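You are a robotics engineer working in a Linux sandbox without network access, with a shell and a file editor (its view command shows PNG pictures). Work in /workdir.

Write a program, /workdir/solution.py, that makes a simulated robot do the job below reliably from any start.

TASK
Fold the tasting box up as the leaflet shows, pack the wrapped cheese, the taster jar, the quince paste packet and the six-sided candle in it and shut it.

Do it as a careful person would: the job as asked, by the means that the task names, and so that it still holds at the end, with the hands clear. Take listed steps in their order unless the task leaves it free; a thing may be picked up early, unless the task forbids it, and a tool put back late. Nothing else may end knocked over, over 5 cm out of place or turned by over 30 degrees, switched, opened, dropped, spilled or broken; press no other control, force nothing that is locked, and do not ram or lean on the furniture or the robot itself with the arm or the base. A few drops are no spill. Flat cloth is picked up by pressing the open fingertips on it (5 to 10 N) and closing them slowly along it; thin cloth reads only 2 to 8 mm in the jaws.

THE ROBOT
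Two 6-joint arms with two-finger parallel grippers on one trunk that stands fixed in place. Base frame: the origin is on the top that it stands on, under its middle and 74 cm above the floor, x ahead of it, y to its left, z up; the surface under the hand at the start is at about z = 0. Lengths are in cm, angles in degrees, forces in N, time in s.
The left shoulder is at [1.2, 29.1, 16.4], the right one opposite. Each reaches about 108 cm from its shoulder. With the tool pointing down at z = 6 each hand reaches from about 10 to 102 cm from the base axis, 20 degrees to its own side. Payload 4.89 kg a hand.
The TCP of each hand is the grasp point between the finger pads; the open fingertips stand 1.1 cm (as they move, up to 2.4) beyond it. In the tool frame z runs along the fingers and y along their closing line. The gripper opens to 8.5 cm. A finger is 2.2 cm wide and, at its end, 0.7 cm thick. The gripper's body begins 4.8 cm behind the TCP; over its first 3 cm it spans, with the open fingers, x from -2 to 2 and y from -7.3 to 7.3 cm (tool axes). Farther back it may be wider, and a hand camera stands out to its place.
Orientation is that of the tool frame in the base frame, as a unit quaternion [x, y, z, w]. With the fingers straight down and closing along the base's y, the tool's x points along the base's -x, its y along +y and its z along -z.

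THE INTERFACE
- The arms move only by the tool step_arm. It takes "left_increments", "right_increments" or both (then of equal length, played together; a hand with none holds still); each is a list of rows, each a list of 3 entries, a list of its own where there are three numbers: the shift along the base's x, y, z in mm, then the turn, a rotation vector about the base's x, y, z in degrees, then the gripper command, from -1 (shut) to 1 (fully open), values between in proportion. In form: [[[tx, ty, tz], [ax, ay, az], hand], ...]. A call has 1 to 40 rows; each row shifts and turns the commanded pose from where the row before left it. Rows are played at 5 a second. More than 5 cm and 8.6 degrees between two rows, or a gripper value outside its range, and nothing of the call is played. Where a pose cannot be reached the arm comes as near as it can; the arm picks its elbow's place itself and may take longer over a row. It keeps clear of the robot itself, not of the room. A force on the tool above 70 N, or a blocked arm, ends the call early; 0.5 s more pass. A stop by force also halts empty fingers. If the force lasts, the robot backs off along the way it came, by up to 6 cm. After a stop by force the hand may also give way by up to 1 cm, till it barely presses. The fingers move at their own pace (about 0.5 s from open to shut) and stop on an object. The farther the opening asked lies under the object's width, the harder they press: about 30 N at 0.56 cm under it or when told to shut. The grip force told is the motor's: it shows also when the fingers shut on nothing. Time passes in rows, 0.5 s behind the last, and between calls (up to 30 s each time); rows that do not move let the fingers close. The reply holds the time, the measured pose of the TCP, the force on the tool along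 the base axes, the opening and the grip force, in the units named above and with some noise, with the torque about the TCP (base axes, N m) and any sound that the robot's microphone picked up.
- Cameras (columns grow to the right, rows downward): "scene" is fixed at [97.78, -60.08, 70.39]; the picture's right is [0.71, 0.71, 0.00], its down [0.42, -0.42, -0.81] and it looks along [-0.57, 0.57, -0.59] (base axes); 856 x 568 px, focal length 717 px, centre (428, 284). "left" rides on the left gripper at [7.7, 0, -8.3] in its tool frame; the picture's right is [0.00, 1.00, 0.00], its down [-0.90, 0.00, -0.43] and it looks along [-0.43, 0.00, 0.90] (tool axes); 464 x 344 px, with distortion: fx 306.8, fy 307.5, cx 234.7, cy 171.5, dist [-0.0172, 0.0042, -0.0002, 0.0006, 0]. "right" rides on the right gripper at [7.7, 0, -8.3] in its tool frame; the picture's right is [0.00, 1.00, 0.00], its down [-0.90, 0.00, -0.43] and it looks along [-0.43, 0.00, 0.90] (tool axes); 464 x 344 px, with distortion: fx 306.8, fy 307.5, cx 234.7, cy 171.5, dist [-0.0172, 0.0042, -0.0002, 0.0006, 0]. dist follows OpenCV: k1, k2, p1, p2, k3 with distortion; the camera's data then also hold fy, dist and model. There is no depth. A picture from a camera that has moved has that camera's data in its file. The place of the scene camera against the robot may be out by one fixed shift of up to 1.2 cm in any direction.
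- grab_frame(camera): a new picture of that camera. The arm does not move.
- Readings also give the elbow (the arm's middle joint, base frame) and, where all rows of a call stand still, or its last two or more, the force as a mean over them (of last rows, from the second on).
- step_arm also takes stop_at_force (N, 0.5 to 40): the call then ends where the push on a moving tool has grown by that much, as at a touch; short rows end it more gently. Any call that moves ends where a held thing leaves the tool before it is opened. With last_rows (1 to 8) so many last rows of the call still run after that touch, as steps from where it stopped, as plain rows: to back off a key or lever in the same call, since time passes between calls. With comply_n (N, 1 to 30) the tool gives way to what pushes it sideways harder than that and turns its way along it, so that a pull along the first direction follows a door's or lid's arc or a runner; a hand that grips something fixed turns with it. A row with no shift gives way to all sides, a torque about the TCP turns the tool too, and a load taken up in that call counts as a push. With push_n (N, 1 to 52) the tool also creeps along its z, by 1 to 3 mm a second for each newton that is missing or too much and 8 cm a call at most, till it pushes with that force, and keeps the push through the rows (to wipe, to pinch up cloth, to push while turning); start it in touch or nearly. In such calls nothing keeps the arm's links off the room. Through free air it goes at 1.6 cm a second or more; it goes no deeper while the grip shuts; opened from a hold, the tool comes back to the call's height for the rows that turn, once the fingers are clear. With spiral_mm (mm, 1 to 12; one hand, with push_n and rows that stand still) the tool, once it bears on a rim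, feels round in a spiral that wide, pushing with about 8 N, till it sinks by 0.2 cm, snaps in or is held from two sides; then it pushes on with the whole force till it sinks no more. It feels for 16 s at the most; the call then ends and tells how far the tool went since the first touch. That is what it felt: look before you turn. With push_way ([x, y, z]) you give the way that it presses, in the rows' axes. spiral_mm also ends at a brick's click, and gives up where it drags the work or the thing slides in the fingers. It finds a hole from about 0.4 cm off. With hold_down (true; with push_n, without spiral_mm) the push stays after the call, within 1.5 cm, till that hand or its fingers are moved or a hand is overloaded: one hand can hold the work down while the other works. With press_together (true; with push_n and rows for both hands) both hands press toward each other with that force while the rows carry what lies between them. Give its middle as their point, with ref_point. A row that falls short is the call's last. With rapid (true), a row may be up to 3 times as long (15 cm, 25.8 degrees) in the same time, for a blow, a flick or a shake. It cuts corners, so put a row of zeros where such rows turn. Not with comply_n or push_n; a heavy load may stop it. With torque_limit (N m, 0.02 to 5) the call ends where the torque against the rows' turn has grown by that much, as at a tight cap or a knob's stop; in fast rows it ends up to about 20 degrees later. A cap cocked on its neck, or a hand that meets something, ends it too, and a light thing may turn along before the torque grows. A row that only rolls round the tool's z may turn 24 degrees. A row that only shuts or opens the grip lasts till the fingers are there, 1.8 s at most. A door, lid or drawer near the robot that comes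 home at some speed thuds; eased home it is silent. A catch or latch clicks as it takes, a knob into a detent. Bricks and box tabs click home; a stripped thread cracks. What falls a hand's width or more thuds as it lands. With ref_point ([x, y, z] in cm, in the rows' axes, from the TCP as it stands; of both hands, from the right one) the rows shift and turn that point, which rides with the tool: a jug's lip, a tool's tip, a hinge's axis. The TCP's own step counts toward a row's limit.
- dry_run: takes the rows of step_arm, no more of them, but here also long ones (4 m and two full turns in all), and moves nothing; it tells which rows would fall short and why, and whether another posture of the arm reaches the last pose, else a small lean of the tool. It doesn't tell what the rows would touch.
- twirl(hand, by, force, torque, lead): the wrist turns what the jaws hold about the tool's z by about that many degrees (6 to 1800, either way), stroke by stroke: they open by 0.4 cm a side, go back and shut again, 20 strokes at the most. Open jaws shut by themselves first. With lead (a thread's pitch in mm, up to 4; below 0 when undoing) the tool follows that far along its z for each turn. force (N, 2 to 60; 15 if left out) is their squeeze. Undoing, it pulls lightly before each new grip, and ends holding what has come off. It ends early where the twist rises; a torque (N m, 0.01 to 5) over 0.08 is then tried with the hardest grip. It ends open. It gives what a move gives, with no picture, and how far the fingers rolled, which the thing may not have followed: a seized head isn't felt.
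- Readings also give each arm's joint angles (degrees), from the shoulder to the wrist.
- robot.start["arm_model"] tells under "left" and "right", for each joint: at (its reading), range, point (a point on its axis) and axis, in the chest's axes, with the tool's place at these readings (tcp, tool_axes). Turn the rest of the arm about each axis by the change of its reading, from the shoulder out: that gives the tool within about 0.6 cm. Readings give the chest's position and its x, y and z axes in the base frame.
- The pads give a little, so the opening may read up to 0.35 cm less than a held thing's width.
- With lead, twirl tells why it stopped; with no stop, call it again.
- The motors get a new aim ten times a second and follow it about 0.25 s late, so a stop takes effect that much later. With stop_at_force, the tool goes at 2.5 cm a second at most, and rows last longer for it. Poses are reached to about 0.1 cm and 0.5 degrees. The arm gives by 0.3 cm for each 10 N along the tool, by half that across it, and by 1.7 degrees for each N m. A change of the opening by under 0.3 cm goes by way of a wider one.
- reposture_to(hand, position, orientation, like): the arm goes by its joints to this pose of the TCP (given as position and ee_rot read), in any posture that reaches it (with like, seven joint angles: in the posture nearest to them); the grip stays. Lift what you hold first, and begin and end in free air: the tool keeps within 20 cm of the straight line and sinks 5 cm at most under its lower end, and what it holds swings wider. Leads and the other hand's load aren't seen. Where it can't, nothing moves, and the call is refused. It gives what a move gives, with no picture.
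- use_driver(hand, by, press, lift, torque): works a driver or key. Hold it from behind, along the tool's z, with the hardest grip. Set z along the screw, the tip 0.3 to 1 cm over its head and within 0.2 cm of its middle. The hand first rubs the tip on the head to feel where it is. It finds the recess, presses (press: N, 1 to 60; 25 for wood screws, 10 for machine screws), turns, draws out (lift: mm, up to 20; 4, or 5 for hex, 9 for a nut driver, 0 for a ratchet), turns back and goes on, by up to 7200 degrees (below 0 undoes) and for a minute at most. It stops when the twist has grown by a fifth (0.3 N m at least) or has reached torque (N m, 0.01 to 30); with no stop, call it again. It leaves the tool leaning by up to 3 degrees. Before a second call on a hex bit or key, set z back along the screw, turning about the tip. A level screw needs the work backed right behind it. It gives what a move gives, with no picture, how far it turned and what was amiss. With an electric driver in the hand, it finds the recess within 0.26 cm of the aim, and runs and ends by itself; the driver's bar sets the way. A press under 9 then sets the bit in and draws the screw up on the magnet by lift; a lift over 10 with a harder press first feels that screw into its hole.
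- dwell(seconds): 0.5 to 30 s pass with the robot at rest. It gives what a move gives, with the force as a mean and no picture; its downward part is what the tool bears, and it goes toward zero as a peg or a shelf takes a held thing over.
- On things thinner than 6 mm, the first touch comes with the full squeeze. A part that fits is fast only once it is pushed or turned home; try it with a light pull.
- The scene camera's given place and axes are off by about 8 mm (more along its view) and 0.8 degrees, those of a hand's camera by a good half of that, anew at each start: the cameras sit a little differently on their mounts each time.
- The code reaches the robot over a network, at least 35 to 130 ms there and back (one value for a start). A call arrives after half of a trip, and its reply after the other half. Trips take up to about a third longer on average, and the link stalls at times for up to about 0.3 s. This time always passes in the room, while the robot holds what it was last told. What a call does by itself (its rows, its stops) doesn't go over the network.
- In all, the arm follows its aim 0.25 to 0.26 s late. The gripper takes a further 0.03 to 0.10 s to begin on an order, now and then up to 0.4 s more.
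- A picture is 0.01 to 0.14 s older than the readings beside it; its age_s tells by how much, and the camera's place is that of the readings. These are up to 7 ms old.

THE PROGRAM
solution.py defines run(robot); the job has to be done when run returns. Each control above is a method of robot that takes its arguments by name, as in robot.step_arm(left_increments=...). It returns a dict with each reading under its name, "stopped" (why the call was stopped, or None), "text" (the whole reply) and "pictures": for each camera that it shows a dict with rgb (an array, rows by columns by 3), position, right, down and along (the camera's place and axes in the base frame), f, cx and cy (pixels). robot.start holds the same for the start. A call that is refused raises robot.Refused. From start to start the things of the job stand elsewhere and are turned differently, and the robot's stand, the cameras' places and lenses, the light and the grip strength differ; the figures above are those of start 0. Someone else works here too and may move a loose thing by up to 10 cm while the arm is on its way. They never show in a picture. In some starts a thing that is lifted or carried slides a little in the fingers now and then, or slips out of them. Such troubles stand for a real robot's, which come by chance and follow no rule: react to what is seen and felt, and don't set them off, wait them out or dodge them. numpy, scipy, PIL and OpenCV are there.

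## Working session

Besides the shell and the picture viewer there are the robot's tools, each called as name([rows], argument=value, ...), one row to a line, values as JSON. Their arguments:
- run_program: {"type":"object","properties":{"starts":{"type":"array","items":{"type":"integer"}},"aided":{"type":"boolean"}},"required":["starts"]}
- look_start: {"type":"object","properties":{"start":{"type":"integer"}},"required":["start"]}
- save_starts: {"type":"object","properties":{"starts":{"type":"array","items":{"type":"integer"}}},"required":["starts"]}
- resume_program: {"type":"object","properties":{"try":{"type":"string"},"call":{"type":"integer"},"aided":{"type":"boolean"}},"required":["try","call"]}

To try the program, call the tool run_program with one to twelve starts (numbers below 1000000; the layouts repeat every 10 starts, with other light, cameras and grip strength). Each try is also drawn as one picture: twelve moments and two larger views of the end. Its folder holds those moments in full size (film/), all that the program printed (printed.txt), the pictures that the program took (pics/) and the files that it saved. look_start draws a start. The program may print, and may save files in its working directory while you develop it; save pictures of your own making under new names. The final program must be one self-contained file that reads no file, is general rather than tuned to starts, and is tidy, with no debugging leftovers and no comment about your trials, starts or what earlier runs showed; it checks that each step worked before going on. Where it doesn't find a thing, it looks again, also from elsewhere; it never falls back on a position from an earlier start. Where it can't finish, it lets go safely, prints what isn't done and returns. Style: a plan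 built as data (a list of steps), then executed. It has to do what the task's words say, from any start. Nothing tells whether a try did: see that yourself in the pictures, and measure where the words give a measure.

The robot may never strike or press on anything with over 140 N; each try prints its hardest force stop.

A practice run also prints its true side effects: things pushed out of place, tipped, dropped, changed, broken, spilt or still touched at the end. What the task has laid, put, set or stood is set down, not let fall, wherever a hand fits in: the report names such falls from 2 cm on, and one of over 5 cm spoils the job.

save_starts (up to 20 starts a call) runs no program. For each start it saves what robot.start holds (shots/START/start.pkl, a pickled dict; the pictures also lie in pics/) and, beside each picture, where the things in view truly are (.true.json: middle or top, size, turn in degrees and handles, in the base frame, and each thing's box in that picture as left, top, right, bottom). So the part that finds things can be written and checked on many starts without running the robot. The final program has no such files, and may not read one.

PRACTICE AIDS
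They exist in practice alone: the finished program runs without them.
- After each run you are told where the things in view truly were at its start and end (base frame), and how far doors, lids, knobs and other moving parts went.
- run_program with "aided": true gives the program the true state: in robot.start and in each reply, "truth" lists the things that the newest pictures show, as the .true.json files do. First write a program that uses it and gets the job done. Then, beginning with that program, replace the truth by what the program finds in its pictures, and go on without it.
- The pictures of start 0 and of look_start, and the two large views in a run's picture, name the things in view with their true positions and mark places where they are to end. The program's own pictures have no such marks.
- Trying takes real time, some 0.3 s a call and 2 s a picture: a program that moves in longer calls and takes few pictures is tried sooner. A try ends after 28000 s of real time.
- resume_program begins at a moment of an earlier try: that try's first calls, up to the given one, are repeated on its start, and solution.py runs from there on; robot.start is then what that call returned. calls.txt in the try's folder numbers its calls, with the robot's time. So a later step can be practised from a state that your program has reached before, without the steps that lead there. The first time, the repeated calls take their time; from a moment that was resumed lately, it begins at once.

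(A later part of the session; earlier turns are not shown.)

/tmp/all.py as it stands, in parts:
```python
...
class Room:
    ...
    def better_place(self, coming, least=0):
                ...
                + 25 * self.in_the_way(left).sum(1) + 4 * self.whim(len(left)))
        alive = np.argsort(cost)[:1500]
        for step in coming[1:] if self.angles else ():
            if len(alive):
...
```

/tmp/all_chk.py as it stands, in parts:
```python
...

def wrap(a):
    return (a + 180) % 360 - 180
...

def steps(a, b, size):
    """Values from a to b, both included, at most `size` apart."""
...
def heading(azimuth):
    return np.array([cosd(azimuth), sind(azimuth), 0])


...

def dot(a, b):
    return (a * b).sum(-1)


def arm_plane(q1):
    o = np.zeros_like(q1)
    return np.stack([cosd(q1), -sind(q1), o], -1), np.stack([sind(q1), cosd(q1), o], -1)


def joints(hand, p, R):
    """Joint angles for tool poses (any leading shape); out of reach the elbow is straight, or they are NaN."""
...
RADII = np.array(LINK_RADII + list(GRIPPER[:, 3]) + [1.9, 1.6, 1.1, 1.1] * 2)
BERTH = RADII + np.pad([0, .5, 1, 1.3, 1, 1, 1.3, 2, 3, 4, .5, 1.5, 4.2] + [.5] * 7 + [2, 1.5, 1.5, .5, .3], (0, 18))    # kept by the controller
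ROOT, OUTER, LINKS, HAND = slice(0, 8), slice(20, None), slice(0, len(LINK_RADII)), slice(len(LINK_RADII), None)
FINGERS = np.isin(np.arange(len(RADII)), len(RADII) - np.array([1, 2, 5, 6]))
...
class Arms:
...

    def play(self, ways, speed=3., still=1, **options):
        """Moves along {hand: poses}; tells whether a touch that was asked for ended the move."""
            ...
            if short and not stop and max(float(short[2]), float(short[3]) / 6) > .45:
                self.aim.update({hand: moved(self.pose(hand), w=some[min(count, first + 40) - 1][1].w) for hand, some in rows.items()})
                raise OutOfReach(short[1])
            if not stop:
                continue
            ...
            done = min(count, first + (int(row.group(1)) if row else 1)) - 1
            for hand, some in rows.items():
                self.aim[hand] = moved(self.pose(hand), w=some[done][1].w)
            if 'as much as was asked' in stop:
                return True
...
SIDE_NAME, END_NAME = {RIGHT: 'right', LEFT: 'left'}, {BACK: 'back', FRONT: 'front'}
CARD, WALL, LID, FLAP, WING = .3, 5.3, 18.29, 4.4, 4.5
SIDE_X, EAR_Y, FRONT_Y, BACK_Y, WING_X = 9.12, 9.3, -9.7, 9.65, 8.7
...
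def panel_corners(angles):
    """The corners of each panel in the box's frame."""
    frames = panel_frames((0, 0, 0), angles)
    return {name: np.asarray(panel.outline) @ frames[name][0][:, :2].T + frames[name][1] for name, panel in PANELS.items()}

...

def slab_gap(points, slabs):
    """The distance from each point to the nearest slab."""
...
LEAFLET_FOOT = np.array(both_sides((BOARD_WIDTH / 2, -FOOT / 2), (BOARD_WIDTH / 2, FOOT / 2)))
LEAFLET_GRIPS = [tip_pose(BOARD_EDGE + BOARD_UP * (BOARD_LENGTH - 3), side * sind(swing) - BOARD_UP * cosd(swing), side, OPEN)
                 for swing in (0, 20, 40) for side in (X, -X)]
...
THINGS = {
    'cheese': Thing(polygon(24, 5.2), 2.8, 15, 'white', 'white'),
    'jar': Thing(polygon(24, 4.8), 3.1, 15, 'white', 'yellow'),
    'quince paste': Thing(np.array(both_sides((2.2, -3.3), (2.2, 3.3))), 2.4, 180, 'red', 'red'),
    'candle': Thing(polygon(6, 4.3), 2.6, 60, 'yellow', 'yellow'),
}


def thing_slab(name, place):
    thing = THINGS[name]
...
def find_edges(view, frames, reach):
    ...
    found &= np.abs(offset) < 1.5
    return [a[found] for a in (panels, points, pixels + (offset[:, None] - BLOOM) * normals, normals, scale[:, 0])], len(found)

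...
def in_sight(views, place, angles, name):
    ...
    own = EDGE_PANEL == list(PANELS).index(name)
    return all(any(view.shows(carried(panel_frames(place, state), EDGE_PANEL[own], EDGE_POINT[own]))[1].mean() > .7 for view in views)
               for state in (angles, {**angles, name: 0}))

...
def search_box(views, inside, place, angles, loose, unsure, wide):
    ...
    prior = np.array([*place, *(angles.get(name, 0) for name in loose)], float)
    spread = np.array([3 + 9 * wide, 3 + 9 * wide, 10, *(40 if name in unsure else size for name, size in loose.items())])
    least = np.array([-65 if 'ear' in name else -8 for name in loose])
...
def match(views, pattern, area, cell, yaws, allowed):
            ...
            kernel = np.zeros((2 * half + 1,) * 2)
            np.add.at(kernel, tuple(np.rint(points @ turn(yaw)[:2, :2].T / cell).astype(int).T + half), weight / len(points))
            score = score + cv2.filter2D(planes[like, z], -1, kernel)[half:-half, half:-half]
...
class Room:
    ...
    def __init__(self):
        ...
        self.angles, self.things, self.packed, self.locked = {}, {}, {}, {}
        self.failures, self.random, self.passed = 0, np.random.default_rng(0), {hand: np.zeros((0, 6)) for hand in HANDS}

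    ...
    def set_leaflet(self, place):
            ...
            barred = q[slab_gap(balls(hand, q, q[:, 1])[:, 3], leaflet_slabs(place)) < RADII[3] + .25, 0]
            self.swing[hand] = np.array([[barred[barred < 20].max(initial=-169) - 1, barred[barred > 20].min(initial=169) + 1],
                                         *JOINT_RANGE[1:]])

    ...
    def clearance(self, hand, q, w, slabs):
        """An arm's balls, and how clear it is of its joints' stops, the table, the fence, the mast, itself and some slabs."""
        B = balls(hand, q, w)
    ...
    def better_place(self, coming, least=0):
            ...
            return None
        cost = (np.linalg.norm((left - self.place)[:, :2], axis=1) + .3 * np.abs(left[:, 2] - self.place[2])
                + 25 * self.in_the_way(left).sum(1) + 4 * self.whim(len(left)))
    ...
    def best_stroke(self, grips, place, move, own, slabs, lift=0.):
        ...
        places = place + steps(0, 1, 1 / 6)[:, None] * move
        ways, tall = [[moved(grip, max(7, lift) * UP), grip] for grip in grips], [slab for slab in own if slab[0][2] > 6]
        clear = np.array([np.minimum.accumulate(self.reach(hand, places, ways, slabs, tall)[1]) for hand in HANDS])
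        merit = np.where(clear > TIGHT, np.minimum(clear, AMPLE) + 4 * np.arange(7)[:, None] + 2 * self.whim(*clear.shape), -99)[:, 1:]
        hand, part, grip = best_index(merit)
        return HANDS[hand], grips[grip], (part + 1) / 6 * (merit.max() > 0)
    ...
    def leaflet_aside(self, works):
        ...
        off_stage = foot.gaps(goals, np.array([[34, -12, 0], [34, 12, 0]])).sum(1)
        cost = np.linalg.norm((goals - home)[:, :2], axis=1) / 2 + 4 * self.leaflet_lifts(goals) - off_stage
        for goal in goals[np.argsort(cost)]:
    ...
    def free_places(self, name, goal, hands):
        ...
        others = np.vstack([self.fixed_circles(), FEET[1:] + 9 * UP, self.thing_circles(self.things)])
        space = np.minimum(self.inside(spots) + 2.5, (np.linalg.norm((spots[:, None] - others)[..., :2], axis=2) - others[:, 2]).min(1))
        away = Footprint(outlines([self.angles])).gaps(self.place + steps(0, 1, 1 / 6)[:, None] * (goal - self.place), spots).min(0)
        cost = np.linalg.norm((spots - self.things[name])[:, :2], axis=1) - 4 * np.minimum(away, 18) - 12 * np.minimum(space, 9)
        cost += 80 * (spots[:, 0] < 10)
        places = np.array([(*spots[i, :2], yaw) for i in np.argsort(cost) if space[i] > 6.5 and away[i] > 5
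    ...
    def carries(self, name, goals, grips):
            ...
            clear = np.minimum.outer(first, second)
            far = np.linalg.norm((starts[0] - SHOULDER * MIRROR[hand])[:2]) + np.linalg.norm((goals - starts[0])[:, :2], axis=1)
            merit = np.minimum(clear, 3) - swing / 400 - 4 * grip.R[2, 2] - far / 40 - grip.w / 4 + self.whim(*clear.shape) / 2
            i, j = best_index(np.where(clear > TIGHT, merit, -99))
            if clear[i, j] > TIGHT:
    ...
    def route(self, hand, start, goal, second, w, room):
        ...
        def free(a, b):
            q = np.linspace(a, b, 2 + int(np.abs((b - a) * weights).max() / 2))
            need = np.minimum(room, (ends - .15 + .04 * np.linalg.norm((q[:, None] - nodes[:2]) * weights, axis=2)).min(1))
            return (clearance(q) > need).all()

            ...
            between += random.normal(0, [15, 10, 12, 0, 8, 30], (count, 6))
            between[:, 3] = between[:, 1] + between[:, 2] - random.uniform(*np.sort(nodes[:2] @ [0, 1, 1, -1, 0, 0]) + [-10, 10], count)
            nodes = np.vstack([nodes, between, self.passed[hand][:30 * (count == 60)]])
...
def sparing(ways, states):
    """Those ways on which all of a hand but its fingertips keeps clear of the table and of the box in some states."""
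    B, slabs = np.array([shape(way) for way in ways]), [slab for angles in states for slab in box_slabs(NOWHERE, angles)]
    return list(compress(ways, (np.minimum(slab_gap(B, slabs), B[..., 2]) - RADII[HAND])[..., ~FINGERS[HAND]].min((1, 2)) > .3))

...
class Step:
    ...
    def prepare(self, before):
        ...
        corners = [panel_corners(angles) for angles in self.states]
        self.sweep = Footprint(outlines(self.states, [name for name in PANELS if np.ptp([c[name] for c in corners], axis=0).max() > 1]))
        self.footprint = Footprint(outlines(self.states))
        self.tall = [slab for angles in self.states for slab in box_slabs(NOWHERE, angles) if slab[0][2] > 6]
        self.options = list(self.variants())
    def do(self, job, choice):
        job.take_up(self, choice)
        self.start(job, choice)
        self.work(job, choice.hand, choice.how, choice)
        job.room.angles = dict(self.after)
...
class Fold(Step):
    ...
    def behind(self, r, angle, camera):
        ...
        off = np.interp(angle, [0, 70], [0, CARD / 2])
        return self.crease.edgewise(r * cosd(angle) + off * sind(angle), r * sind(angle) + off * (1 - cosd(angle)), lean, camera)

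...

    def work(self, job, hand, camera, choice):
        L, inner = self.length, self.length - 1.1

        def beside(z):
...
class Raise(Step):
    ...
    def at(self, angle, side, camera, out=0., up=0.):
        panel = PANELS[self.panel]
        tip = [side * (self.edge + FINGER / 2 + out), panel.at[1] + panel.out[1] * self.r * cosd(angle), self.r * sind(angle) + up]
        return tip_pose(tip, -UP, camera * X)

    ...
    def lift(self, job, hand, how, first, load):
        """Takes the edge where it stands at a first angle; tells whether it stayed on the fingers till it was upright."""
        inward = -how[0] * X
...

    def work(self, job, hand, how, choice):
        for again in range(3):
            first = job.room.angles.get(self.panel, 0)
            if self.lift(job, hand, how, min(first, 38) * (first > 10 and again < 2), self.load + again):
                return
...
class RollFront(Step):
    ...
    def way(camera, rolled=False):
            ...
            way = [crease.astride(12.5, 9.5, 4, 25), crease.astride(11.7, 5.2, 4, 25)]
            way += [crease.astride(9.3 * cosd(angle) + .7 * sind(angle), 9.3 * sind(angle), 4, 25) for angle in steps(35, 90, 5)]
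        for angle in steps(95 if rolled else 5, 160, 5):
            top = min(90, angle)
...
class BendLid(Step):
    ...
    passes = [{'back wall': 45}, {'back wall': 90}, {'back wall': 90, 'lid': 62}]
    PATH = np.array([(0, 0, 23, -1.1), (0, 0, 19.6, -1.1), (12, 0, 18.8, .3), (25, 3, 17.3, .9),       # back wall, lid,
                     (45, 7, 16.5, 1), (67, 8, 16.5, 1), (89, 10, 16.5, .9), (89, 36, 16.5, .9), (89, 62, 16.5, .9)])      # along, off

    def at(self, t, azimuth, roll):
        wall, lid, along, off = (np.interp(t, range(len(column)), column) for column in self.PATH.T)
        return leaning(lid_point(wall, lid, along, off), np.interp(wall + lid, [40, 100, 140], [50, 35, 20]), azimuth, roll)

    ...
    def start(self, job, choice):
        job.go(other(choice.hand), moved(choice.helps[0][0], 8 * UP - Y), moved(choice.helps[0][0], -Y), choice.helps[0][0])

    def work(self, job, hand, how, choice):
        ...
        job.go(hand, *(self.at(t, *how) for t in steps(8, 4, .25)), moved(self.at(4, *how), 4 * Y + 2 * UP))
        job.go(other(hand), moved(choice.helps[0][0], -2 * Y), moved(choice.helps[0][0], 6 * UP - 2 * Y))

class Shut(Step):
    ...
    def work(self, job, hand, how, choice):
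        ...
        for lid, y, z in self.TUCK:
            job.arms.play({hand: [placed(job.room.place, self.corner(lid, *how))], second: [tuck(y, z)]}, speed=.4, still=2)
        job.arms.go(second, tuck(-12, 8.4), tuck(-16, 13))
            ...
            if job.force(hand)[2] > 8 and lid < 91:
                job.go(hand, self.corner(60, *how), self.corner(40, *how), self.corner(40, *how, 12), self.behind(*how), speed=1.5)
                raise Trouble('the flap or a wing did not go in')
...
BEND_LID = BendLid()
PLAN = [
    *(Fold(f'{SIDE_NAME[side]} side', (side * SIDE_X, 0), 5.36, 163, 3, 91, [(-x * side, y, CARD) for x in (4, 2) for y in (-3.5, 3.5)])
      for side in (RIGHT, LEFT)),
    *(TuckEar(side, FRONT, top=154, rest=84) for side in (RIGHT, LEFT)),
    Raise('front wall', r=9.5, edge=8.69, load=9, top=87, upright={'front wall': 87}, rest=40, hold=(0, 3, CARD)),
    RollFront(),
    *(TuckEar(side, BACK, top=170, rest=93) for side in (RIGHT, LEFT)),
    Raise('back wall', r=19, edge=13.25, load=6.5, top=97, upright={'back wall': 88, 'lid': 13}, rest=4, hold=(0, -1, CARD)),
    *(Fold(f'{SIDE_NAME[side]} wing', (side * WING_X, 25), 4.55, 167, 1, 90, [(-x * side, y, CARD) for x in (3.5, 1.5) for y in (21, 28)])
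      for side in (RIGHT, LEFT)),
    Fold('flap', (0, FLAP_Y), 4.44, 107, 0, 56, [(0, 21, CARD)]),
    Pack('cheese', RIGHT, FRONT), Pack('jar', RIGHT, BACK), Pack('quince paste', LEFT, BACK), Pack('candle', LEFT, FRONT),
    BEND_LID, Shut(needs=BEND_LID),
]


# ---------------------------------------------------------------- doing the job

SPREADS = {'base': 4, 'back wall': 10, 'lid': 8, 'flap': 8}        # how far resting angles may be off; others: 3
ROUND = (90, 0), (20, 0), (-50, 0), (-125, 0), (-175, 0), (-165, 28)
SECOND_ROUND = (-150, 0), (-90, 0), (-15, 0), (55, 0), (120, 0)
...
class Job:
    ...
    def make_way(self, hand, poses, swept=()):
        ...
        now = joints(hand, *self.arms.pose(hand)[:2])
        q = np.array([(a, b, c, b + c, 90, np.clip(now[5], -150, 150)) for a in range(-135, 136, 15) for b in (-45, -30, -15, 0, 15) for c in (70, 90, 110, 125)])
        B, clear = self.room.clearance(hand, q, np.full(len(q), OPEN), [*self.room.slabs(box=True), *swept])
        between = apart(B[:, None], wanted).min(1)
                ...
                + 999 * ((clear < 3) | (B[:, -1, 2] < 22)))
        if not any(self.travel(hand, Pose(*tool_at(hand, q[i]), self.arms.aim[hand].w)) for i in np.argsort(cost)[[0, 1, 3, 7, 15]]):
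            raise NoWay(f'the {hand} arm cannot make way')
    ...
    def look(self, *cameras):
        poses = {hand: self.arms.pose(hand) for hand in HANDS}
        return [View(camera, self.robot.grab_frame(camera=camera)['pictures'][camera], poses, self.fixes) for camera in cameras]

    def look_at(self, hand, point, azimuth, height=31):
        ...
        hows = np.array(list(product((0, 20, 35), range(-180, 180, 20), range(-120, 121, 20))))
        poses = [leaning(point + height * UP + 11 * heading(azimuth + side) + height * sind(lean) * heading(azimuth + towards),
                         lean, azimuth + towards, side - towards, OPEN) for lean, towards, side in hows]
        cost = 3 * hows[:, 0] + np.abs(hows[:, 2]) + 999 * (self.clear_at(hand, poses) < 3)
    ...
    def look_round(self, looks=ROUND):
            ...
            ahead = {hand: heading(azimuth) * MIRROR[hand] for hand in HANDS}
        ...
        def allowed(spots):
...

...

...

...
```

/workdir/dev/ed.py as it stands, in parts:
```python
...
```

```bash
cd /workdir && cp -r src /tmp/src_pre_tidy && cat > /tmp/tidy.py <<'E'
exec(open('dev/ed.py').read())
S=sub
S('a_',"""BERTH = RADII + np.pad([0, .5, 1, 1.3, 1, 1, 1.3, 2, 3, 4, .5, 1.5, 4.2] + [.5] * 7 + [2, 1.5, 1.5, .5, .3], (0, 18))    # kept by the controller
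""","""# The controller keeps a wider berth round the links than their size asks for.
BERTH = RADII + np.pad([0, .5, 1, 1.3, 1, 1, 1.3, 2, 3, 4, .5, 1.5, 4.2] + [.5] * 7 + [2, 1.5, 1.5, .5, .3], (0, 18))
""")
S('a_',"""def dot(a, b):
    return (a * b).sum(-1)


def arm_plane""","def arm_plane")
S('a_',"""def wrap(a):""","""def dot(a, b):
    return (a * b).sum(-1)


def level_distance(a, b):
    \"\"\"How far apart points or places are, seen from above.\"\"\"
    return np.linalg.norm(a[..., :2] - b[..., :2], axis=-1)


def wrap(a):""")
S('b_',"""                self.aim.update({hand: moved(self.pose(hand), w=some[min(count, first + 40) - 1][1].w) for hand, some in rows.items()})
                raise OutOfReach(short[1])
""","""                self.break_off(rows, min(count, first + 40) - 1)
                raise OutOfReach(short[1])
""")
S('b_',"""            for hand, some in rows.items():
                self.aim[hand] = moved(self.pose(hand), w=some[done][1].w)
""","""            self.break_off(rows, done)
""")
S('b_',"""    def play(self""","""    def break_off(self, rows, last):
        \"\"\"Takes the measured poses as the commanded ones, with the openings of the last row that was played.\"\"\"
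        for hand, some in rows.items():
            self.aim[hand] = moved(self.pose(hand), w=some[last][1].w)

    def play(self""")
S('c_',"CARD, WALL, LID, FLAP, WING = .3, 5.3, 18.29, 4.4, 4.5","CARD, WALL, LID = .3, 5.3, 18.29")
S('c_',"""np.array(
        [(WING_X, 15.3), (10, 15.85), (11.2, 17), (12.4, 18.8), (13.25, 20.6), (13.25, 30.75), (WING_X, 32.55)]) * (side, 1))""",
"""(side, 1) * np.array(
        [(WING_X, 15.3), (10, 15.85), (11.2, 17), (12.4, 18.8), (13.25, 20.6), (13.25, 30.75), (WING_X, 32.55)]))""")
S('c_',"""    frames = panel_frames((0, 0, 0), angles)
    return {name: np.asarray(panel.outline) @ frames[name][0][:, :2].T + frames[name][1] for name, panel in PANELS.items()}""",
"""    frames = panel_frames(NOWHERE, angles)
    return {name: np.asarray(panel.outline) @ frames[name][0][:, :2].T + frames[name][1]
            for name, panel in PANELS.items()}""")
S('c_',"""LEAFLET_GRIPS = [tip_pose(BOARD_EDGE + BOARD_UP * (BOARD_LENGTH - 3), side * sind(swing) - BOARD_UP * cosd(swing), side, OPEN)""",
"""BOARD_GRIP = BOARD_EDGE + BOARD_UP * (BOARD_LENGTH - 3)
LEAFLET_GRIPS = [tip_pose(BOARD_GRIP, side * sind(swing) - BOARD_UP * cosd(swing), side, OPEN)""")
S('d_',"""    return [a[found] for a in (panels, points, pixels + (offset[:, None] - BLOOM) * normals, normals, scale[:, 0])], len(found)""",
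"""    pixels = pixels + (offset[:, None] - BLOOM) * normals
    return [a[found] for a in (panels, points, pixels, normals, scale[:, 0])], len(found)""")
S('d_',"""    return all(any(view.shows(carried(panel_frames(place, state), EDGE_PANEL[own], EDGE_POINT[own]))[1].mean() > .7 for view in views)
               for state in (angles, {**angles, name: 0}))""",
"""    edges = [carried(panel_frames(place, state), EDGE_PANEL, EDGE_POINT)[own] for state in (angles, {**angles, name: 0})]
    return all(any(view.shows(points)[1].mean() > .7 for view in views) for points in edges)""".replace("EDGE_POINT)[own] for state in (angles, {**angles, name: 0})]","EDGE_POINT)[own]\n             for state in (angles, {**angles, name: 0})]"))
S('d_',"""    spread = np.array([3 + 9 * wide, 3 + 9 * wide, 10, *(40 if name in unsure else size for name, size in loose.items())])""",
"""    spread = np.array([3 + 9 * wide] * 2 + [10] + [40 if name in unsure else size for name, size in loose.items()])""")
S('d_',"""            np.add.at(kernel, tuple(np.rint(points @ turn(yaw)[:2, :2].T / cell).astype(int).T + half), weight / len(points))""",
"""            cells = np.rint(points @ turn(yaw)[:2, :2].T / cell).astype(int) + half
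            np.add.at(kernel, tuple(cells.T), weight / len(points))""")
S('e_',"""        self.failures, self.random, self.passed = 0, np.random.default_rng(0), {hand: np.zeros((0, 6)) for hand in HANDS}""",
"""        self.failures, self.random = 0, np.random.default_rng(0)
        self.passed = {hand: np.zeros((0, 6)) for hand in HANDS}        # joint angles on the arms' latest routes""")
S('e_',"""            self.swing[hand] = np.array([[barred[barred < 20].max(initial=-169) - 1, barred[barred > 20].min(initial=169) + 1],
                                         *JOINT_RANGE[1:]])""",
"""            low, high = barred[barred < 20].max(initial=-169) - 1, barred[barred > 20].min(initial=169) + 1
            self.swing[hand] = np.array([[low, high], *JOINT_RANGE[1:]])""")
S('e_',"An arm's balls, and how clear it is of its joints' stops, the table, the fence, the mast, itself and some slabs.","An arm's balls, and how clear it is of the fence, its stops, the table, the mast, itself and some slabs.")
S('e_',"""        ways, tall = [[moved(grip, max(7, lift) * UP), grip] for grip in grips], [slab for slab in own if slab[0][2] > 6]
        clear = np.array([np.minimum.accumulate(self.reach(hand, places, ways, slabs, tall)[1]) for hand in HANDS])
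        merit = np.where(clear > TIGHT, np.minimum(clear, AMPLE) + 4 * np.arange(7)[:, None] + 2 * self.whim(*clear.shape), -99)[:, 1:]
""","""        ways, tall = [[moved(grip, max(7, lift) * UP), grip] for grip in grips], tall_ones(own)
        clear = np.array([np.minimum.accumulate(self.reach(hand, places, ways, slabs, tall)[1]) for hand in HANDS])
        merit = np.minimum(clear, AMPLE) + 4 * np.arange(7)[:, None] + 2 * self.whim(*clear.shape)
        merit = np.where(clear > TIGHT, merit, -99)[:, 1:]
""")
S('c_',"def slab_gap(points, slabs):",'''def tall_ones(slabs):
    """Those slabs that stand high enough to meet an arm's links."""
    return [slab for slab in slabs if slab[0][2] > 6]


def slab_gap(points, slabs):''')
S('f_',"self.tall = [slab for angles in self.states for slab in box_slabs(NOWHERE, angles) if slab[0][2] > 6]","self.tall = tall_ones(slab for angles in self.states for slab in box_slabs(NOWHERE, angles))")
S('g_',"swept = [slab for t in steps(0, 1, .1) for slab in box_slabs(place + t * move, room.angles) if slab[0][2] > 6]","swept = tall_ones(slab for t in steps(0, 1, .1) for slab in box_slabs(place + t * move, room.angles))")
S('e_',"""        space = np.minimum(self.inside(spots) + 2.5, (np.linalg.norm((spots[:, None] - others)[..., :2], axis=2) - others[:, 2]).min(1))
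        away = Footprint(outlines([self.angles])).gaps(self.place + steps(0, 1, 1 / 6)[:, None] * (goal - self.place), spots).min(0)
        cost = np.linalg.norm((spots - self.things[name])[:, :2], axis=1) - 4 * np.minimum(away, 18) - 12 * np.minimum(space, 9)
""","""        space = np.minimum(self.inside(spots) + 2.5, (level_distance(spots[:, None], others) - others[:, 2]).min(1))
        away = Footprint(outlines([self.angles])).gaps(np.linspace(self.place, goal, 7), spots).min(0)
        cost = level_distance(spots, self.things[name]) - 4 * np.minimum(away, 18) - 12 * np.minimum(space, 9)
""")
S('e_',"""            far = np.linalg.norm((starts[0] - SHOULDER * MIRROR[hand])[:2]) + np.linalg.norm((goals - starts[0])[:, :2], axis=1)
            merit = np.minimum(clear, 3) - swing / 400 - 4 * grip.R[2, 2] - far / 40 - grip.w / 4 + self.whim(*clear.shape) / 2
""","""            far = level_distance(starts[0], SHOULDER * MIRROR[hand]) + level_distance(goals, starts[0])
            merit = np.minimum(clear, 3) - swing / 400 - 4 * grip.R[2, 2] - far / 40 - grip.w / 4
            merit += self.whim(*clear.shape) / 2
""")
S('e_',"""            need = np.minimum(room, (ends - .15 + .04 * np.linalg.norm((q[:, None] - nodes[:2]) * weights, axis=2)).min(1))
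            return (clearance(q) > need).all()""","""            from_ends = np.linalg.norm((q[:, None] - nodes[:2]) * weights, axis=2)
            return (clearance(q) > np.minimum(room, (ends - .15 + .04 * from_ends).min(1))).all()""")
S('e_',"""            between[:, 3] = between[:, 1] + between[:, 2] - random.uniform(*np.sort(nodes[:2] @ [0, 1, 1, -1, 0, 0]) + [-10, 10], count)""",
"""            pitches = np.sort(nodes[:2] @ [0, 1, 1, -1, 0, 0]) + [-10, 10]
            between[:, 3] = between[:, 1] + between[:, 2] - random.uniform(*pitches, count)""")
S('e_',"cost = (np.linalg.norm((left - self.place)[:, :2], axis=1) + .3","cost = (level_distance(left, self.place) + .3")
S('e_',"cost = np.linalg.norm((goals - home)[:, :2], axis=1) / 2","cost = level_distance(goals, home) / 2")
S('f_',"""    B, slabs = np.array([shape(way) for way in ways]), [slab for angles in states for slab in box_slabs(NOWHERE, angles)]
    return list(compress(ways, (np.minimum(slab_gap(B, slabs), B[..., 2]) - RADII[HAND])[..., ~FINGERS[HAND]].min((1, 2)) > .3))""",
"""    B = np.array([shape(way) for way in ways])
    slabs = [slab for angles in states for slab in box_slabs(NOWHERE, angles)]
    clear = np.minimum(slab_gap(B, slabs), B[..., 2]) - RADII[HAND]
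    return list(compress(ways, clear[..., ~FINGERS[HAND]].min((1, 2)) > .3))""")
S('f_',"""        self.sweep = Footprint(outlines(self.states, [name for name in PANELS if np.ptp([c[name] for c in corners], axis=0).max() > 1]))
        self.footprint = Footprint(outlines(self.states))""",
"""        moving = [name for name in PANELS if np.ptp([some[name] for some in corners], axis=0).max() > 1]
        self.sweep, self.footprint = Footprint(outlines(self.states, moving)), Footprint(outlines(self.states))""")
S('f_',"""        return self.crease.edgewise(r * cosd(angle) + off * sind(angle), r * sind(angle) + off * (1 - cosd(angle)), lean, camera)""",
"""        u, z = r * cosd(angle) + off * sind(angle), r * sind(angle) + off * (1 - cosd(angle))
        return self.crease.edgewise(u, z, lean, camera)""")
S('f_',"""        tip = [side * (self.edge + FINGER / 2 + out), panel.at[1] + panel.out[1] * self.r * cosd(angle), self.r * sind(angle) + up]
        return tip_pose(tip, -UP, camera * X)""",
"""        x, y = side * (self.edge + FINGER / 2 + out), panel.at[1] + panel.out[1] * self.r * cosd(angle)
        return tip_pose([x, y, self.r * sind(angle) + up], -UP, camera * X)""")
S('f_',"Takes the edge where it stands at a first angle; tells whether it stayed on the fingers till it was upright.","Takes the edge where it stands at a first angle; tells whether it stayed on the fingers up to the top.")
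S('f_',"""            way += [crease.astride(9.3 * cosd(angle) + .7 * sind(angle), 9.3 * sind(angle), 4, 25) for angle in steps(35, 90, 5)]""",
"""            way += [crease.astride(9.3 * cosd(angle) + .7 * sind(angle), 9.3 * sind(angle), 4, 25)
                    for angle in steps(35, 90, 5)]""")
between('f_',"    PATH = np.array([(0, 0, 23","\n    def at(self, t, azimuth","""    # The angles of back wall and lid, and how far the fingertips are along the lid and off it.
    PATH = np.array([(0, 0, 23, -1.1), (0, 0, 19.6, -1.1), (12, 0, 18.8, .3), (25, 3, 17.3, .9), (45, 7, 16.5, 1),
                     (67, 8, 16.5, 1), (89, 10, 16.5, .9), (89, 36, 16.5, .9), (89, 62, 16.5, .9)])
""")
S('f_',"""        return leaning(lid_point(wall, lid, along, off), np.interp(wall + lid, [40, 100, 140], [50, 35, 20]), azimuth, roll)""",
"""        lean = np.interp(wall + lid, [40, 100, 140], [50, 35, 20])
        return leaning(lid_point(wall, lid, along, off), lean, azimuth, roll)""")
S('f_',"""        job.go(other(choice.hand), moved(choice.helps[0][0], 8 * UP - Y), moved(choice.helps[0][0], -Y), choice.helps[0][0])""",
"""        seat = choice.helps[0][0]
        job.go(other(choice.hand), moved(seat, 8 * UP - Y), moved(seat, -Y), seat)""")
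S('f_',"""            job.arms.play({hand: [placed(job.room.place, self.corner(lid, *how))], second: [tuck(y, z)]}, speed=.4, still=2)""",
"""            both = {hand: [placed(job.room.place, self.corner(lid, *how))], second: [tuck(y, z)]}
            job.arms.play(both, speed=.4, still=2)""")
S('f_',"""                job.go(hand, self.corner(60, *how), self.corner(40, *how), self.corner(40, *how, 12), self.behind(*how), speed=1.5)""",
"""                way_back = self.corner(60, *how), self.corner(40, *how), self.corner(40, *how, 12), self.behind(*how)
                job.go(hand, *way_back, speed=1.5)""")
between('f_',"PLAN = [",None,'''PLAN = [
    *(Fold(f'{SIDE_NAME[side]} side', at=(side * SIDE_X, 0), length=5.36, top=163, dwell=3, rest=91,
           holds=[(-x * side, y, CARD) for x in (4, 2) for y in (-3.5, 3.5)]) for side in (RIGHT, LEFT)),
    *(TuckEar(side, FRONT, top=154, rest=84) for side in (RIGHT, LEFT)),
    Raise('front wall', r=9.5, edge=8.69, load=9, top=87, upright={'front wall': 87}, rest=40, hold=(0, 3, CARD)),
    RollFront(),
    *(TuckEar(side, BACK, top=170, rest=93) for side in (RIGHT, LEFT)),
    Raise('back wall', r=19, edge=13.25, load=6.5, top=97, upright={'back wall': 88, 'lid': 13}, rest=4,
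          hold=(0, -1, CARD)),
    *(Fold(f'{SIDE_NAME[side]} wing', at=(side * WING_X, 25), length=4.55, top=167, dwell=1, rest=90,
           holds=[(-x * side, y, CARD) for x in (3.5, 1.5) for y in (21, 28)]) for side in (RIGHT, LEFT)),
    Fold('flap', at=(0, FLAP_Y), length=4.44, top=107, dwell=0, rest=56, holds=[(0, 21, CARD)]),
    Pack('cheese', RIGHT, FRONT),
    Pack('jar', RIGHT, BACK),
    Pack('quince paste', LEFT, BACK),
    Pack('candle', LEFT, FRONT),
    BEND_LID,
    Shut(needs=BEND_LID),
]
''')
S('f_',"job.take_up(self, choice)","job.take_up(choice)")
S('g_',"def take_up(self, step, choice):","def take_up(self, choice):")
S('f_',"self.work(job, choice.hand, choice.how, choice)","self.work(job, choice)")
S('f_',"""    def work(self, job, hand, camera, choice):
        L, inner = self.length, self.length - 1.1
""","""    def work(self, job, choice):
        hand, camera = choice.hand, choice.how
        L, inner = self.length, self.length - 1.1
""")
S('f_',"""    def work(self, job, hand, camera, choice):
        job.go(hand, self.behind(-65""","""    def work(self, job, choice):
        hand, camera = choice.hand, choice.how
        job.go(hand, self.behind(-65""")
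S('f_',"""    def work(self, job, hand, how, choice):
        for again""","""    def work(self, job, choice):
        for again""")
S('f_',"if self.lift(job, hand, how, min(","if self.lift(job, choice.hand, choice.how, min(")
S('f_',"""    def work(self, job, hand, camera, choice):
        way, second, top = self.way(camera, job.room.angles.get('inner wall', 0) > 20), other(hand), choice.helps[1][0]
""","""    def work(self, job, choice):
        hand, second, top = choice.hand, other(choice.hand), choice.helps[1][0]
        way = self.way(choice.how, job.room.angles.get('inner wall', 0) > 20)
""")
S('f_',"""    def work(self, job, hand, how, choice):
        job.go(hand, choice.ways""","""    def work(self, job, choice):
        hand, how, seat = choice.hand, choice.how, choice.helps[0][0]
        job.go(hand, choice.ways""")
S('f_',"moved(choice.helps[0][0], -2 * Y), moved(choice.helps[0][0], 6 * UP - 2 * Y)","moved(seat, -2 * Y), moved(seat, 6 * UP - 2 * Y)")
S('f_',"""    def work(self, job, hand, how, choice):
        second, waiting = other(hand), choice.helps[0][0]""","""    def work(self, job, choice):
        hand, second, how, waiting = choice.hand, other(choice.hand), choice.how, choice.helps[0][0]""")
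S('g_',"""        q = np.array([(a, b, c, b + c, 90, np.clip(now[5], -150, 150)) for a in range(-135, 136, 15) for b in (-45, -30, -15, 0, 15) for c in (70, 90, 110, 125)])""",
"""        q = np.array([(a, b, c, b + c, 90, np.clip(now[5], -150, 150))
                      for a, b, c in product(range(-135, 136, 15), range(-45, 16, 15), (70, 90, 110, 125))])""")
S('g_',"""        if not any(self.travel(hand, Pose(*tool_at(hand, q[i]), self.arms.aim[hand].w)) for i in np.argsort(cost)[[0, 1, 3, 7, 15]]):""",
"""        tries = q[np.argsort(cost)[[0, 1, 3, 7, 15]]]
        if not any(self.travel(hand, Pose(*tool_at(hand, goal), self.arms.aim[hand].w)) for goal in tries):""")
S('g_',"""        return [View(camera, self.robot.grab_frame(camera=camera)['pictures'][camera], poses, self.fixes) for camera in cameras]""",
"""        return [View(camera, self.robot.grab_frame(camera=camera)['pictures'][camera], poses, self.fixes)
                for camera in cameras]""")
S('g_',"""        poses = [leaning(point + height * UP + 11 * heading(azimuth + side) + height * sind(lean) * heading(azimuth + towards),
                         lean,""","""        poses = [leaning(point + 11 * heading(azimuth + side) + height * (UP + sind(lean) * heading(azimuth + towards)),
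                         lean,""")
S('g_',"""            self.bring({hand: Pose([34, 27, 45] * MIRROR[hand], tool(way * sind(raised) - UP * cosd(raised), -way), OPEN)
                        for hand, way in ahead.items()})""",
"""            axes = {hand: tool(way * sind(raised) - UP * cosd(raised), -way) for hand, way in ahead.items()}
            self.bring({hand: Pose([34, 27, 45] * MIRROR[hand], axes[hand], OPEN) for hand in HANDS})""")
S('g_',"""        return match(views, pattern, np.column_stack([middle[:2] - half, middle[:2] + half]).ravel(), cell, yaws, allowed)""",
"""        area = np.column_stack([middle[:2] - half, middle[:2] + half]).ravel()
        return match(views, pattern, area, cell, yaws, allowed)""")
S('g_',"off = np.linalg.norm(spots[..., None, :] - barred[:, :2], axis=-1) - barred[:, 2]","off = level_distance(spots[..., None, :], barred) - barred[:, 2]")
S('g_',"""        place = self.search(views, thing_pattern(thing, .1), .1, place[2] + np.arange(-12, 13, 3) * (thing.period > 15), place, 1)[1]""",
"""        yaws = place[2] + np.arange(-12, 13, 3) * (thing.period > 15)
        place = self.search(views, thing_pattern(thing, .1), .1, yaws, place, 1)[1]""")
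S('g_',"""        self.arms.play({hand: [self.above(hand, moved(self.arms.aim[hand], -self.arms.aim[hand].p[2] * UP), (45, 40, 35))] for hand in HANDS})""",
"""        self.arms.play({hand: [self.above(hand, pose, np.array([45, 40, 35]) - pose.p[2])]
                        for hand, pose in self.arms.aim.items()})""")
S('g_',"""            if all([self.find_leaflet(views)] + [self.find_thing(name, views) for name in ('candle', 'cheese', 'quince paste', 'jar')]):""",
"""            if all([self.find_leaflet(views), *(self.find_thing(name, views) for name in THINGS)]):""")
S('c_',"""    'cheese': Thing(polygon(24, 5.2), 2.8, 15, 'white', 'white'),
    'jar': Thing(polygon(24, 4.8), 3.1, 15, 'white', 'yellow'),
    'quince paste': Thing(np.array(both_sides((2.2, -3.3), (2.2, 3.3))), 2.4, 180, 'red', 'red'),
    'candle': Thing(polygon(6, 4.3), 2.6, 60, 'yellow', 'yellow'),
""","""    'candle': Thing(polygon(6, 4.3), 2.6, 60, 'yellow', 'yellow'),
    'cheese': Thing(polygon(24, 5.2), 2.8, 15, 'white', 'white'),
    'quince paste': Thing(np.array(both_sides((2.2, -3.3), (2.2, 3.3))), 2.4, 180, 'red', 'red'),
    'jar': Thing(polygon(24, 4.8), 3.1, 15, 'white', 'yellow'),
""")
S('g_',"""        loose = {name: SPREADS.get(name, 3) for name in [*room.angles, *unsure, *['base'] * ('back wall' in room.angles)]
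                 if name in unsure or name not in room.locked}""",
"""        names = [*room.angles, *unsure] + ['base'] * ('back wall' in room.angles)
        loose = {name: SPREADS.get(name, 3) for name in names if name in unsure or name not in room.locked}""")
S('g_',"""            if found and room.within(accepts) and all(in_sight(views, room.place, room.angles, name) for name in accepts):""",
"""            shown = all(in_sight(views, room.place, room.angles, name) for name in accepts)
            if found and shown and room.within(accepts):""")
S('g_',"""        self.go(hand, *(moved(pose, up * UP - out * inward) for out, up in ((.7, .17), (.1, .17), (.1, .08), (.1, 0))), speed=.3)""",
"""        way = [moved(pose, up * UP - out * inward) for out, up in ((.7, .17), (.1, .17), (.1, .08), (.1, 0))]
        self.go(hand, *way, speed=.3)""")
S('g_',"""            grips = [way[0] for way in sparing([[moved(grip, up * UP) for up in (0, 4, 8, 12)] for grip in grips], [room.angles])]""",
"""            ways = [[moved(grip, up * UP) for up in (0, 4, 8, 12)] for grip in grips]
            grips = [way[0] for way in sparing(ways, [room.angles])]""")
S('g_',"""            self.find_leaflet(self.look(*CAMERAS) + self.look_at(HANDS[int(room.leaflet[1] < 0)], put(room.leaflet, 14 * UP - 4 * Y), room.leaflet[2] - 90))""",
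"""            middle = put(room.leaflet, 14 * UP - 4 * Y)
            self.find_leaflet(self.look(*CAMERAS) + self.look_at(nearer_hand(room.leaflet), middle, room.leaflet[2] - 90))""".replace("nearer_hand(room.leaflet), middle","hand_near(middle), middle"))
S('a_',"def steps(a, b, size):","def hand_near(point):\n    return HANDS[int(point[1] < 0)]\n\n\ndef steps(a, b, size):")
S('g_',"""            hand = HANDS[int(near[1] < 0)]
            if self.find_thing(name, self.look_at(hand, near * [1, 1, 0], 180, 36) + self.look('scene'), near):""",
"""            views = self.look_at(hand_near(near), near * [1, 1, 0], 180, 36) + self.look('scene')
            if self.find_thing(name, views, near):""")
S('g_',"""                overs = [moved(wide, height * unit(UP - slant * wide.R[:, 2])) for slant in (3, 1, 0) for height in (15, 12, 10)]""",
"""                overs = [moved(wide, height * unit(UP - slant * wide.R[:, 2]))
                         for slant, height in product((3, 1, 0), (15, 12, 10))]""")
S('g_',"sure = np.linalg.norm((room.things[name] - start)[:2]) < 1.5","sure = level_distance(room.things[name], start) < 1.5")
S('g_',"""            self.park(name, room.place, [hand for hand in HANDS if room.clear_at(hand, [placed(goal, upright[0]) for goal in goals], room.slabs())[1].max() > TIGHT])""",
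"""            poses = [placed(goal, upright[0]) for goal in goals]
            hands = [hand for hand in HANDS if room.clear_at(hand, poses, room.slabs())[1].max() > TIGHT]
            self.park(name, room.place, hands)""")
E
python3 /tmp/tidy.py; cat src/*.py > /tmp/all_chk.py; python3 -c "import ast;ast.parse(open('/tmp/all_chk.py').read())"; for f in src/*.py; do awk -v f=$f 'length>120{print f":"FNR": "$0}' $f; done | cut -c5-; python3 dev/ms.py 2 3 4 6 7 8 10 11 15 19 20 21 25 29; grep -n "FLAP\b\|WING\b" src/*.py dev/wrap.py
```

```text
2 L s R R R L L L R s L L L L p R R R R L s L <left 0 calls 330> t 901 noroute 2
3 R p s L R p s R R s R L s L L L p s L L L L L L s L{'room right': -0.2} s L <left 0 calls 382> t 1074 noroute 4
4 L s R R R1.7 R s R L p s L L L L L L L p L L L s L <left 0 calls 349> t 956 noroute 1
6 L s R R R L L L p p s L L L L L L L R R L s L <left 0 calls 339> t 919 noroute 1
7 R p s L R s R L R L L s L L L L L p L L p L L s L <left 0 calls 357> t 951 noroute 4
8 LF s s L L s L L L s L R R s R R R R p L L p L L R s L LF <left 0 calls 387> t 1080 noroute 3
10 s L s R s R R R s R L L L L R1.7 L L p L p L L L s L <left 0 calls 365> t 1008 noroute 0
11 s s L1.6 R s R s R R R L s L L s L s R L p L LF p L R L s R(cpu43) t 1054 noroute 3
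15 R s L R R R R1.6 s R L R s R L R L L p L p L t 847 noroute 2
19 R L R s R R s R s R L R p s R L R R R L p L LF L(cpu126) s L LF <left 0 calls 384> t 1042 noroute 4
20 {'room left': -0.5} R L R s R R s R s R0.9{'arms': -0.2} L1.8 s L s R L L p R R p R p R LF s L(cpu80) L LF <left 0 calls 405> t 1107 noroute 3
21 p s s R s L R R R R s R L s L s L s L L L L L L L s L <left 0 calls 378> t 1018 noroute 2
25 R1.8 L R s R1.0 R R1.7 p s R1.0{'arms': -0.1} s L L R L s L R R R R LF s L(cpu66) <shut the box: there is no room for it> <shut the box: there is no room for it> <TROUBLE Stop()> <left 1 calls 346> t 959 noroute 3
29 {'room right': -0.3} s s s s L1.5 R1.9 s R1.2 s R R R L s L L L s R L p R <HIGH> LF p <pack the jar: no hand can pack the jar> p L L L L1.4{'room right': -0.2} s L <HIGH> LF <left 0 calls 431> t 1151 noroute 3
```

```bash
cd /workdir && tail -5 /tmp/mock_11.txt | cut -c1-300; tail -3 /tmp/mock_15.txt| cut -c1-300; tail -12 /tmp/mock_25.txt | cut -c1-200; ps aux | grep mock1 | head
```

```text
  pack the jar               left 4.0 t=956 cpu 1 
  pack the quince paste      right 4.0 t=982 cpu 0 
  pack the candle            left 4.0 t=1003 cpu 0 
     stroke [ 39.6  -7.2 -17.2] -> [  43.6  -10.2 -122.2] goal [  43.6  -10.2 -122.2]
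  fold the lid forward       right 2.1 t=1054 cpu 43 
  pack the quince paste      left 4.0 t=806 cpu 1 
     park candle [61.2 42.2  1. ] -> [ 42.  36. 180.]
  pack the candle            left 4.0 t=847 cpu 1 
  fold up the flap           left 2.2 t=753 cpu 9 
  pack the cheese            right 4.0 t=774 cpu 0 
  pack the jar               right 4.0 t=799 cpu 0 
  pack the quince paste      right 4.0 t=828 cpu 0 
  pack the candle            right 4.0 t=860 cpu 0 
     leaflet [14.9  3.  88.2] -> [14.9 -2.  88.2]
     stroke [ 40.3 -21.6   3.9] -> [36.3 -0.6 -3.6] goal [36.3 -0.6 -3.6]
  fold the lid forward       left 2.3 t=959 cpu 66 
shut the box: there is no room for it
shut the box: there is no room for it
TROUBLE Stop() 
left 1 calls 346
agent    11456  0.0  0.0   3660  2416 ?        S    04:08   0:00 xargs -P2 -I{} sh -c V=1 python3 dev/mock1.py {} > /tmp/mock_{}.txt 2>&1
agent    11495  0.0  0.1   5260  4236 ?        S    04:10   0:00 sh -c V=1 python3 dev/mock1.py 11 > /tmp/mock_11.txt 2>&1
agent    11529  0.0  0.1   5260  4240 ?        S    04:10   0:00 sh -c V=1 python3 dev/mock1.py 15 > /tmp/mock_15.txt 2>&1
agent    11576  0.0  0.0   4320  2652 ?        S    04:11   0:00 grep mock1
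```

```bash
cd /workdir && rm -f /tmp/mock_{19,20,21,25,29,30,31,35,39,40,41,45,49,12,13,14,16,17,18}.txt; sleep 420; python3 dev/ms.py 11 15 19 20 21 25 29 30 31; python3 dev/rec.py 055_start38 88 50 | cut -c1-200
```

```text
11 s s L1.6 R s R s R R R L s L L s L s R L p L LF p L R L s R(cpu43) s R1.0{'room left': -0.5} LF <left 0 calls 418> t 1122 noroute 3
15 R s L R R R R1.6 s R L R s R L R L L p L p L s R(cpu35) s R1.8 <left 0 calls 359> t 967 noroute 2
20 {'room left': -0.5} R L R s R R s R s R L R1.5 p s R L L p R R p R p R s R(cpu30) s R1.2 <left 0 calls 389> t 1063 noroute 1
21 p s s R s L R R R R s R L s L s L s L L L L L L L s L <left 0 calls 377> t 1017 noroute 2
25 R1.8 L R s L L s L s R R R s L R R R R p R p R s R(cpu28) s R0.9 <left 0 calls 368> t 1014 noroute 1
29 {'room right': -0.3} s s s s L1.5 R1.9 s R R R s R s L s L L L s R L p R <HIGH> LF p <pack the jar: no hand can pack the jar> <TROUBLE Stop()> <left 5 calls 346> t 897 noroute 4
30 {'room left': -1.3} R L R s L s L s R s R s L L R L s L p R R R R s R(cpu33) s R0.9 <left 0 calls 374> t 1009 noroute 1
31 s L R s R R R p s R L L L L L L <HIGH> LF p L <HIGH> LF p L LF p L L s L(cpu27) L LF <left 0 calls 403> t 1101 noroute 2
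88 True [  -0.09   -0.03 -360.12] {'right side': (90, 90), 'right back ear': (93, 93), 'right front ear': (90, 90), 'left side': (90, 91), 'left back ear': (93, 92), 'left front ear': (90, 90), 'front
```

```bash
cd /workdir && python3 - <<'E'
exec(open('dev/ed.py').read())
sub('e_',"""        alive = np.argsort(cost)[:1500]
""","""        for more in (.3, .6) if need < ROOMY else ():
            cost -= 15 * self.suits(coming[0], left, need + more)
        alive = np.argsort(cost)[:1500]
""")
E
DBG=1 NT=0 timeout 560 python3 dev/mock1.py 11 | tail -7 | cut -c1-220;  python3 dev/ms.py 19 35 39 40 41 45 49 12 13 14 16 17 18
```

```text
  pack the candle            left 4.0 t=1003 cpu 0 
     stroke [ 39.6  -7.2 -17.2] -> [  43.6  -10.2 -122.2] goal [  43.6  -10.2 -122.2]
  fold the lid forward       right 2.1 t=1054 cpu 58 
     stroke [  43.6  -10.2 -122.2] -> [  51.6  -19.2 -152.2] goal [  51.6  -19.2 -152.2]
  shut the box               right 1.0 t=1122 cpu 25 
     leaflet [15.   3.5 90.4] -> [15.  -1.5 90.4]
left 0 calls 418
35 R s L R R R R0.6 p s R L R s R L R L L p L L s R(cpu32) s R1.3 <left 0 calls 360> t 967 noroute 3
39 R L1.9 R s R R p R s R L R s R L s R R R p R R s R(cpu42) s R <left 0 calls 368> t 995 noroute 2
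40 R L R s R R s R s R L R p s R L R p R R L L s R(cpu31) s R1.5 <left 0 calls 365> t 982 noroute 1
41 R L1.6 s R p p p s L s L s L s R R R s L R R R R R p R LF R(cpu30) s R LF <left 0 calls 417> t 1096 noroute 1
45 R L R R0.6 R R0.9 p s R L R p s R L R L L L L s L1.5(cpu26) s R1.5 <left 0 calls 346> t 915 noroute 1
49 s R s L R s R1.6 R s R s R s L L R L R R R p R R s R(cpu63) s R1.1(cpu31) <left 0 calls 376> t 1038 noroute 2
12 L L s R R R R L p s L L R L L L L L R L s L <left 0 calls 332> t 902 noroute 9
13 L s L R p s R R s p R L s L L L s L L L L L p L L s L <left 0 calls 374> t 1016 noroute 4
14 L s R R R L L{'arms': 0.1} L s L L R R L R L p R R L s L <left 0 calls 327> t 902 noroute 6
16 L s L R R L L L p s L L L L L L L p L L t 828 noroute 1
17 R s R R R R s R L L L L t 573 noroute 3
```

```bash
cd /workdir && pkill xargs; sleep 1; pkill -f mock1; python3 dev/mk.py TROUBLES=10 && python3 -c "import ast;ast.parse(open('solution.py').read())"
```

```text
(no output)
```

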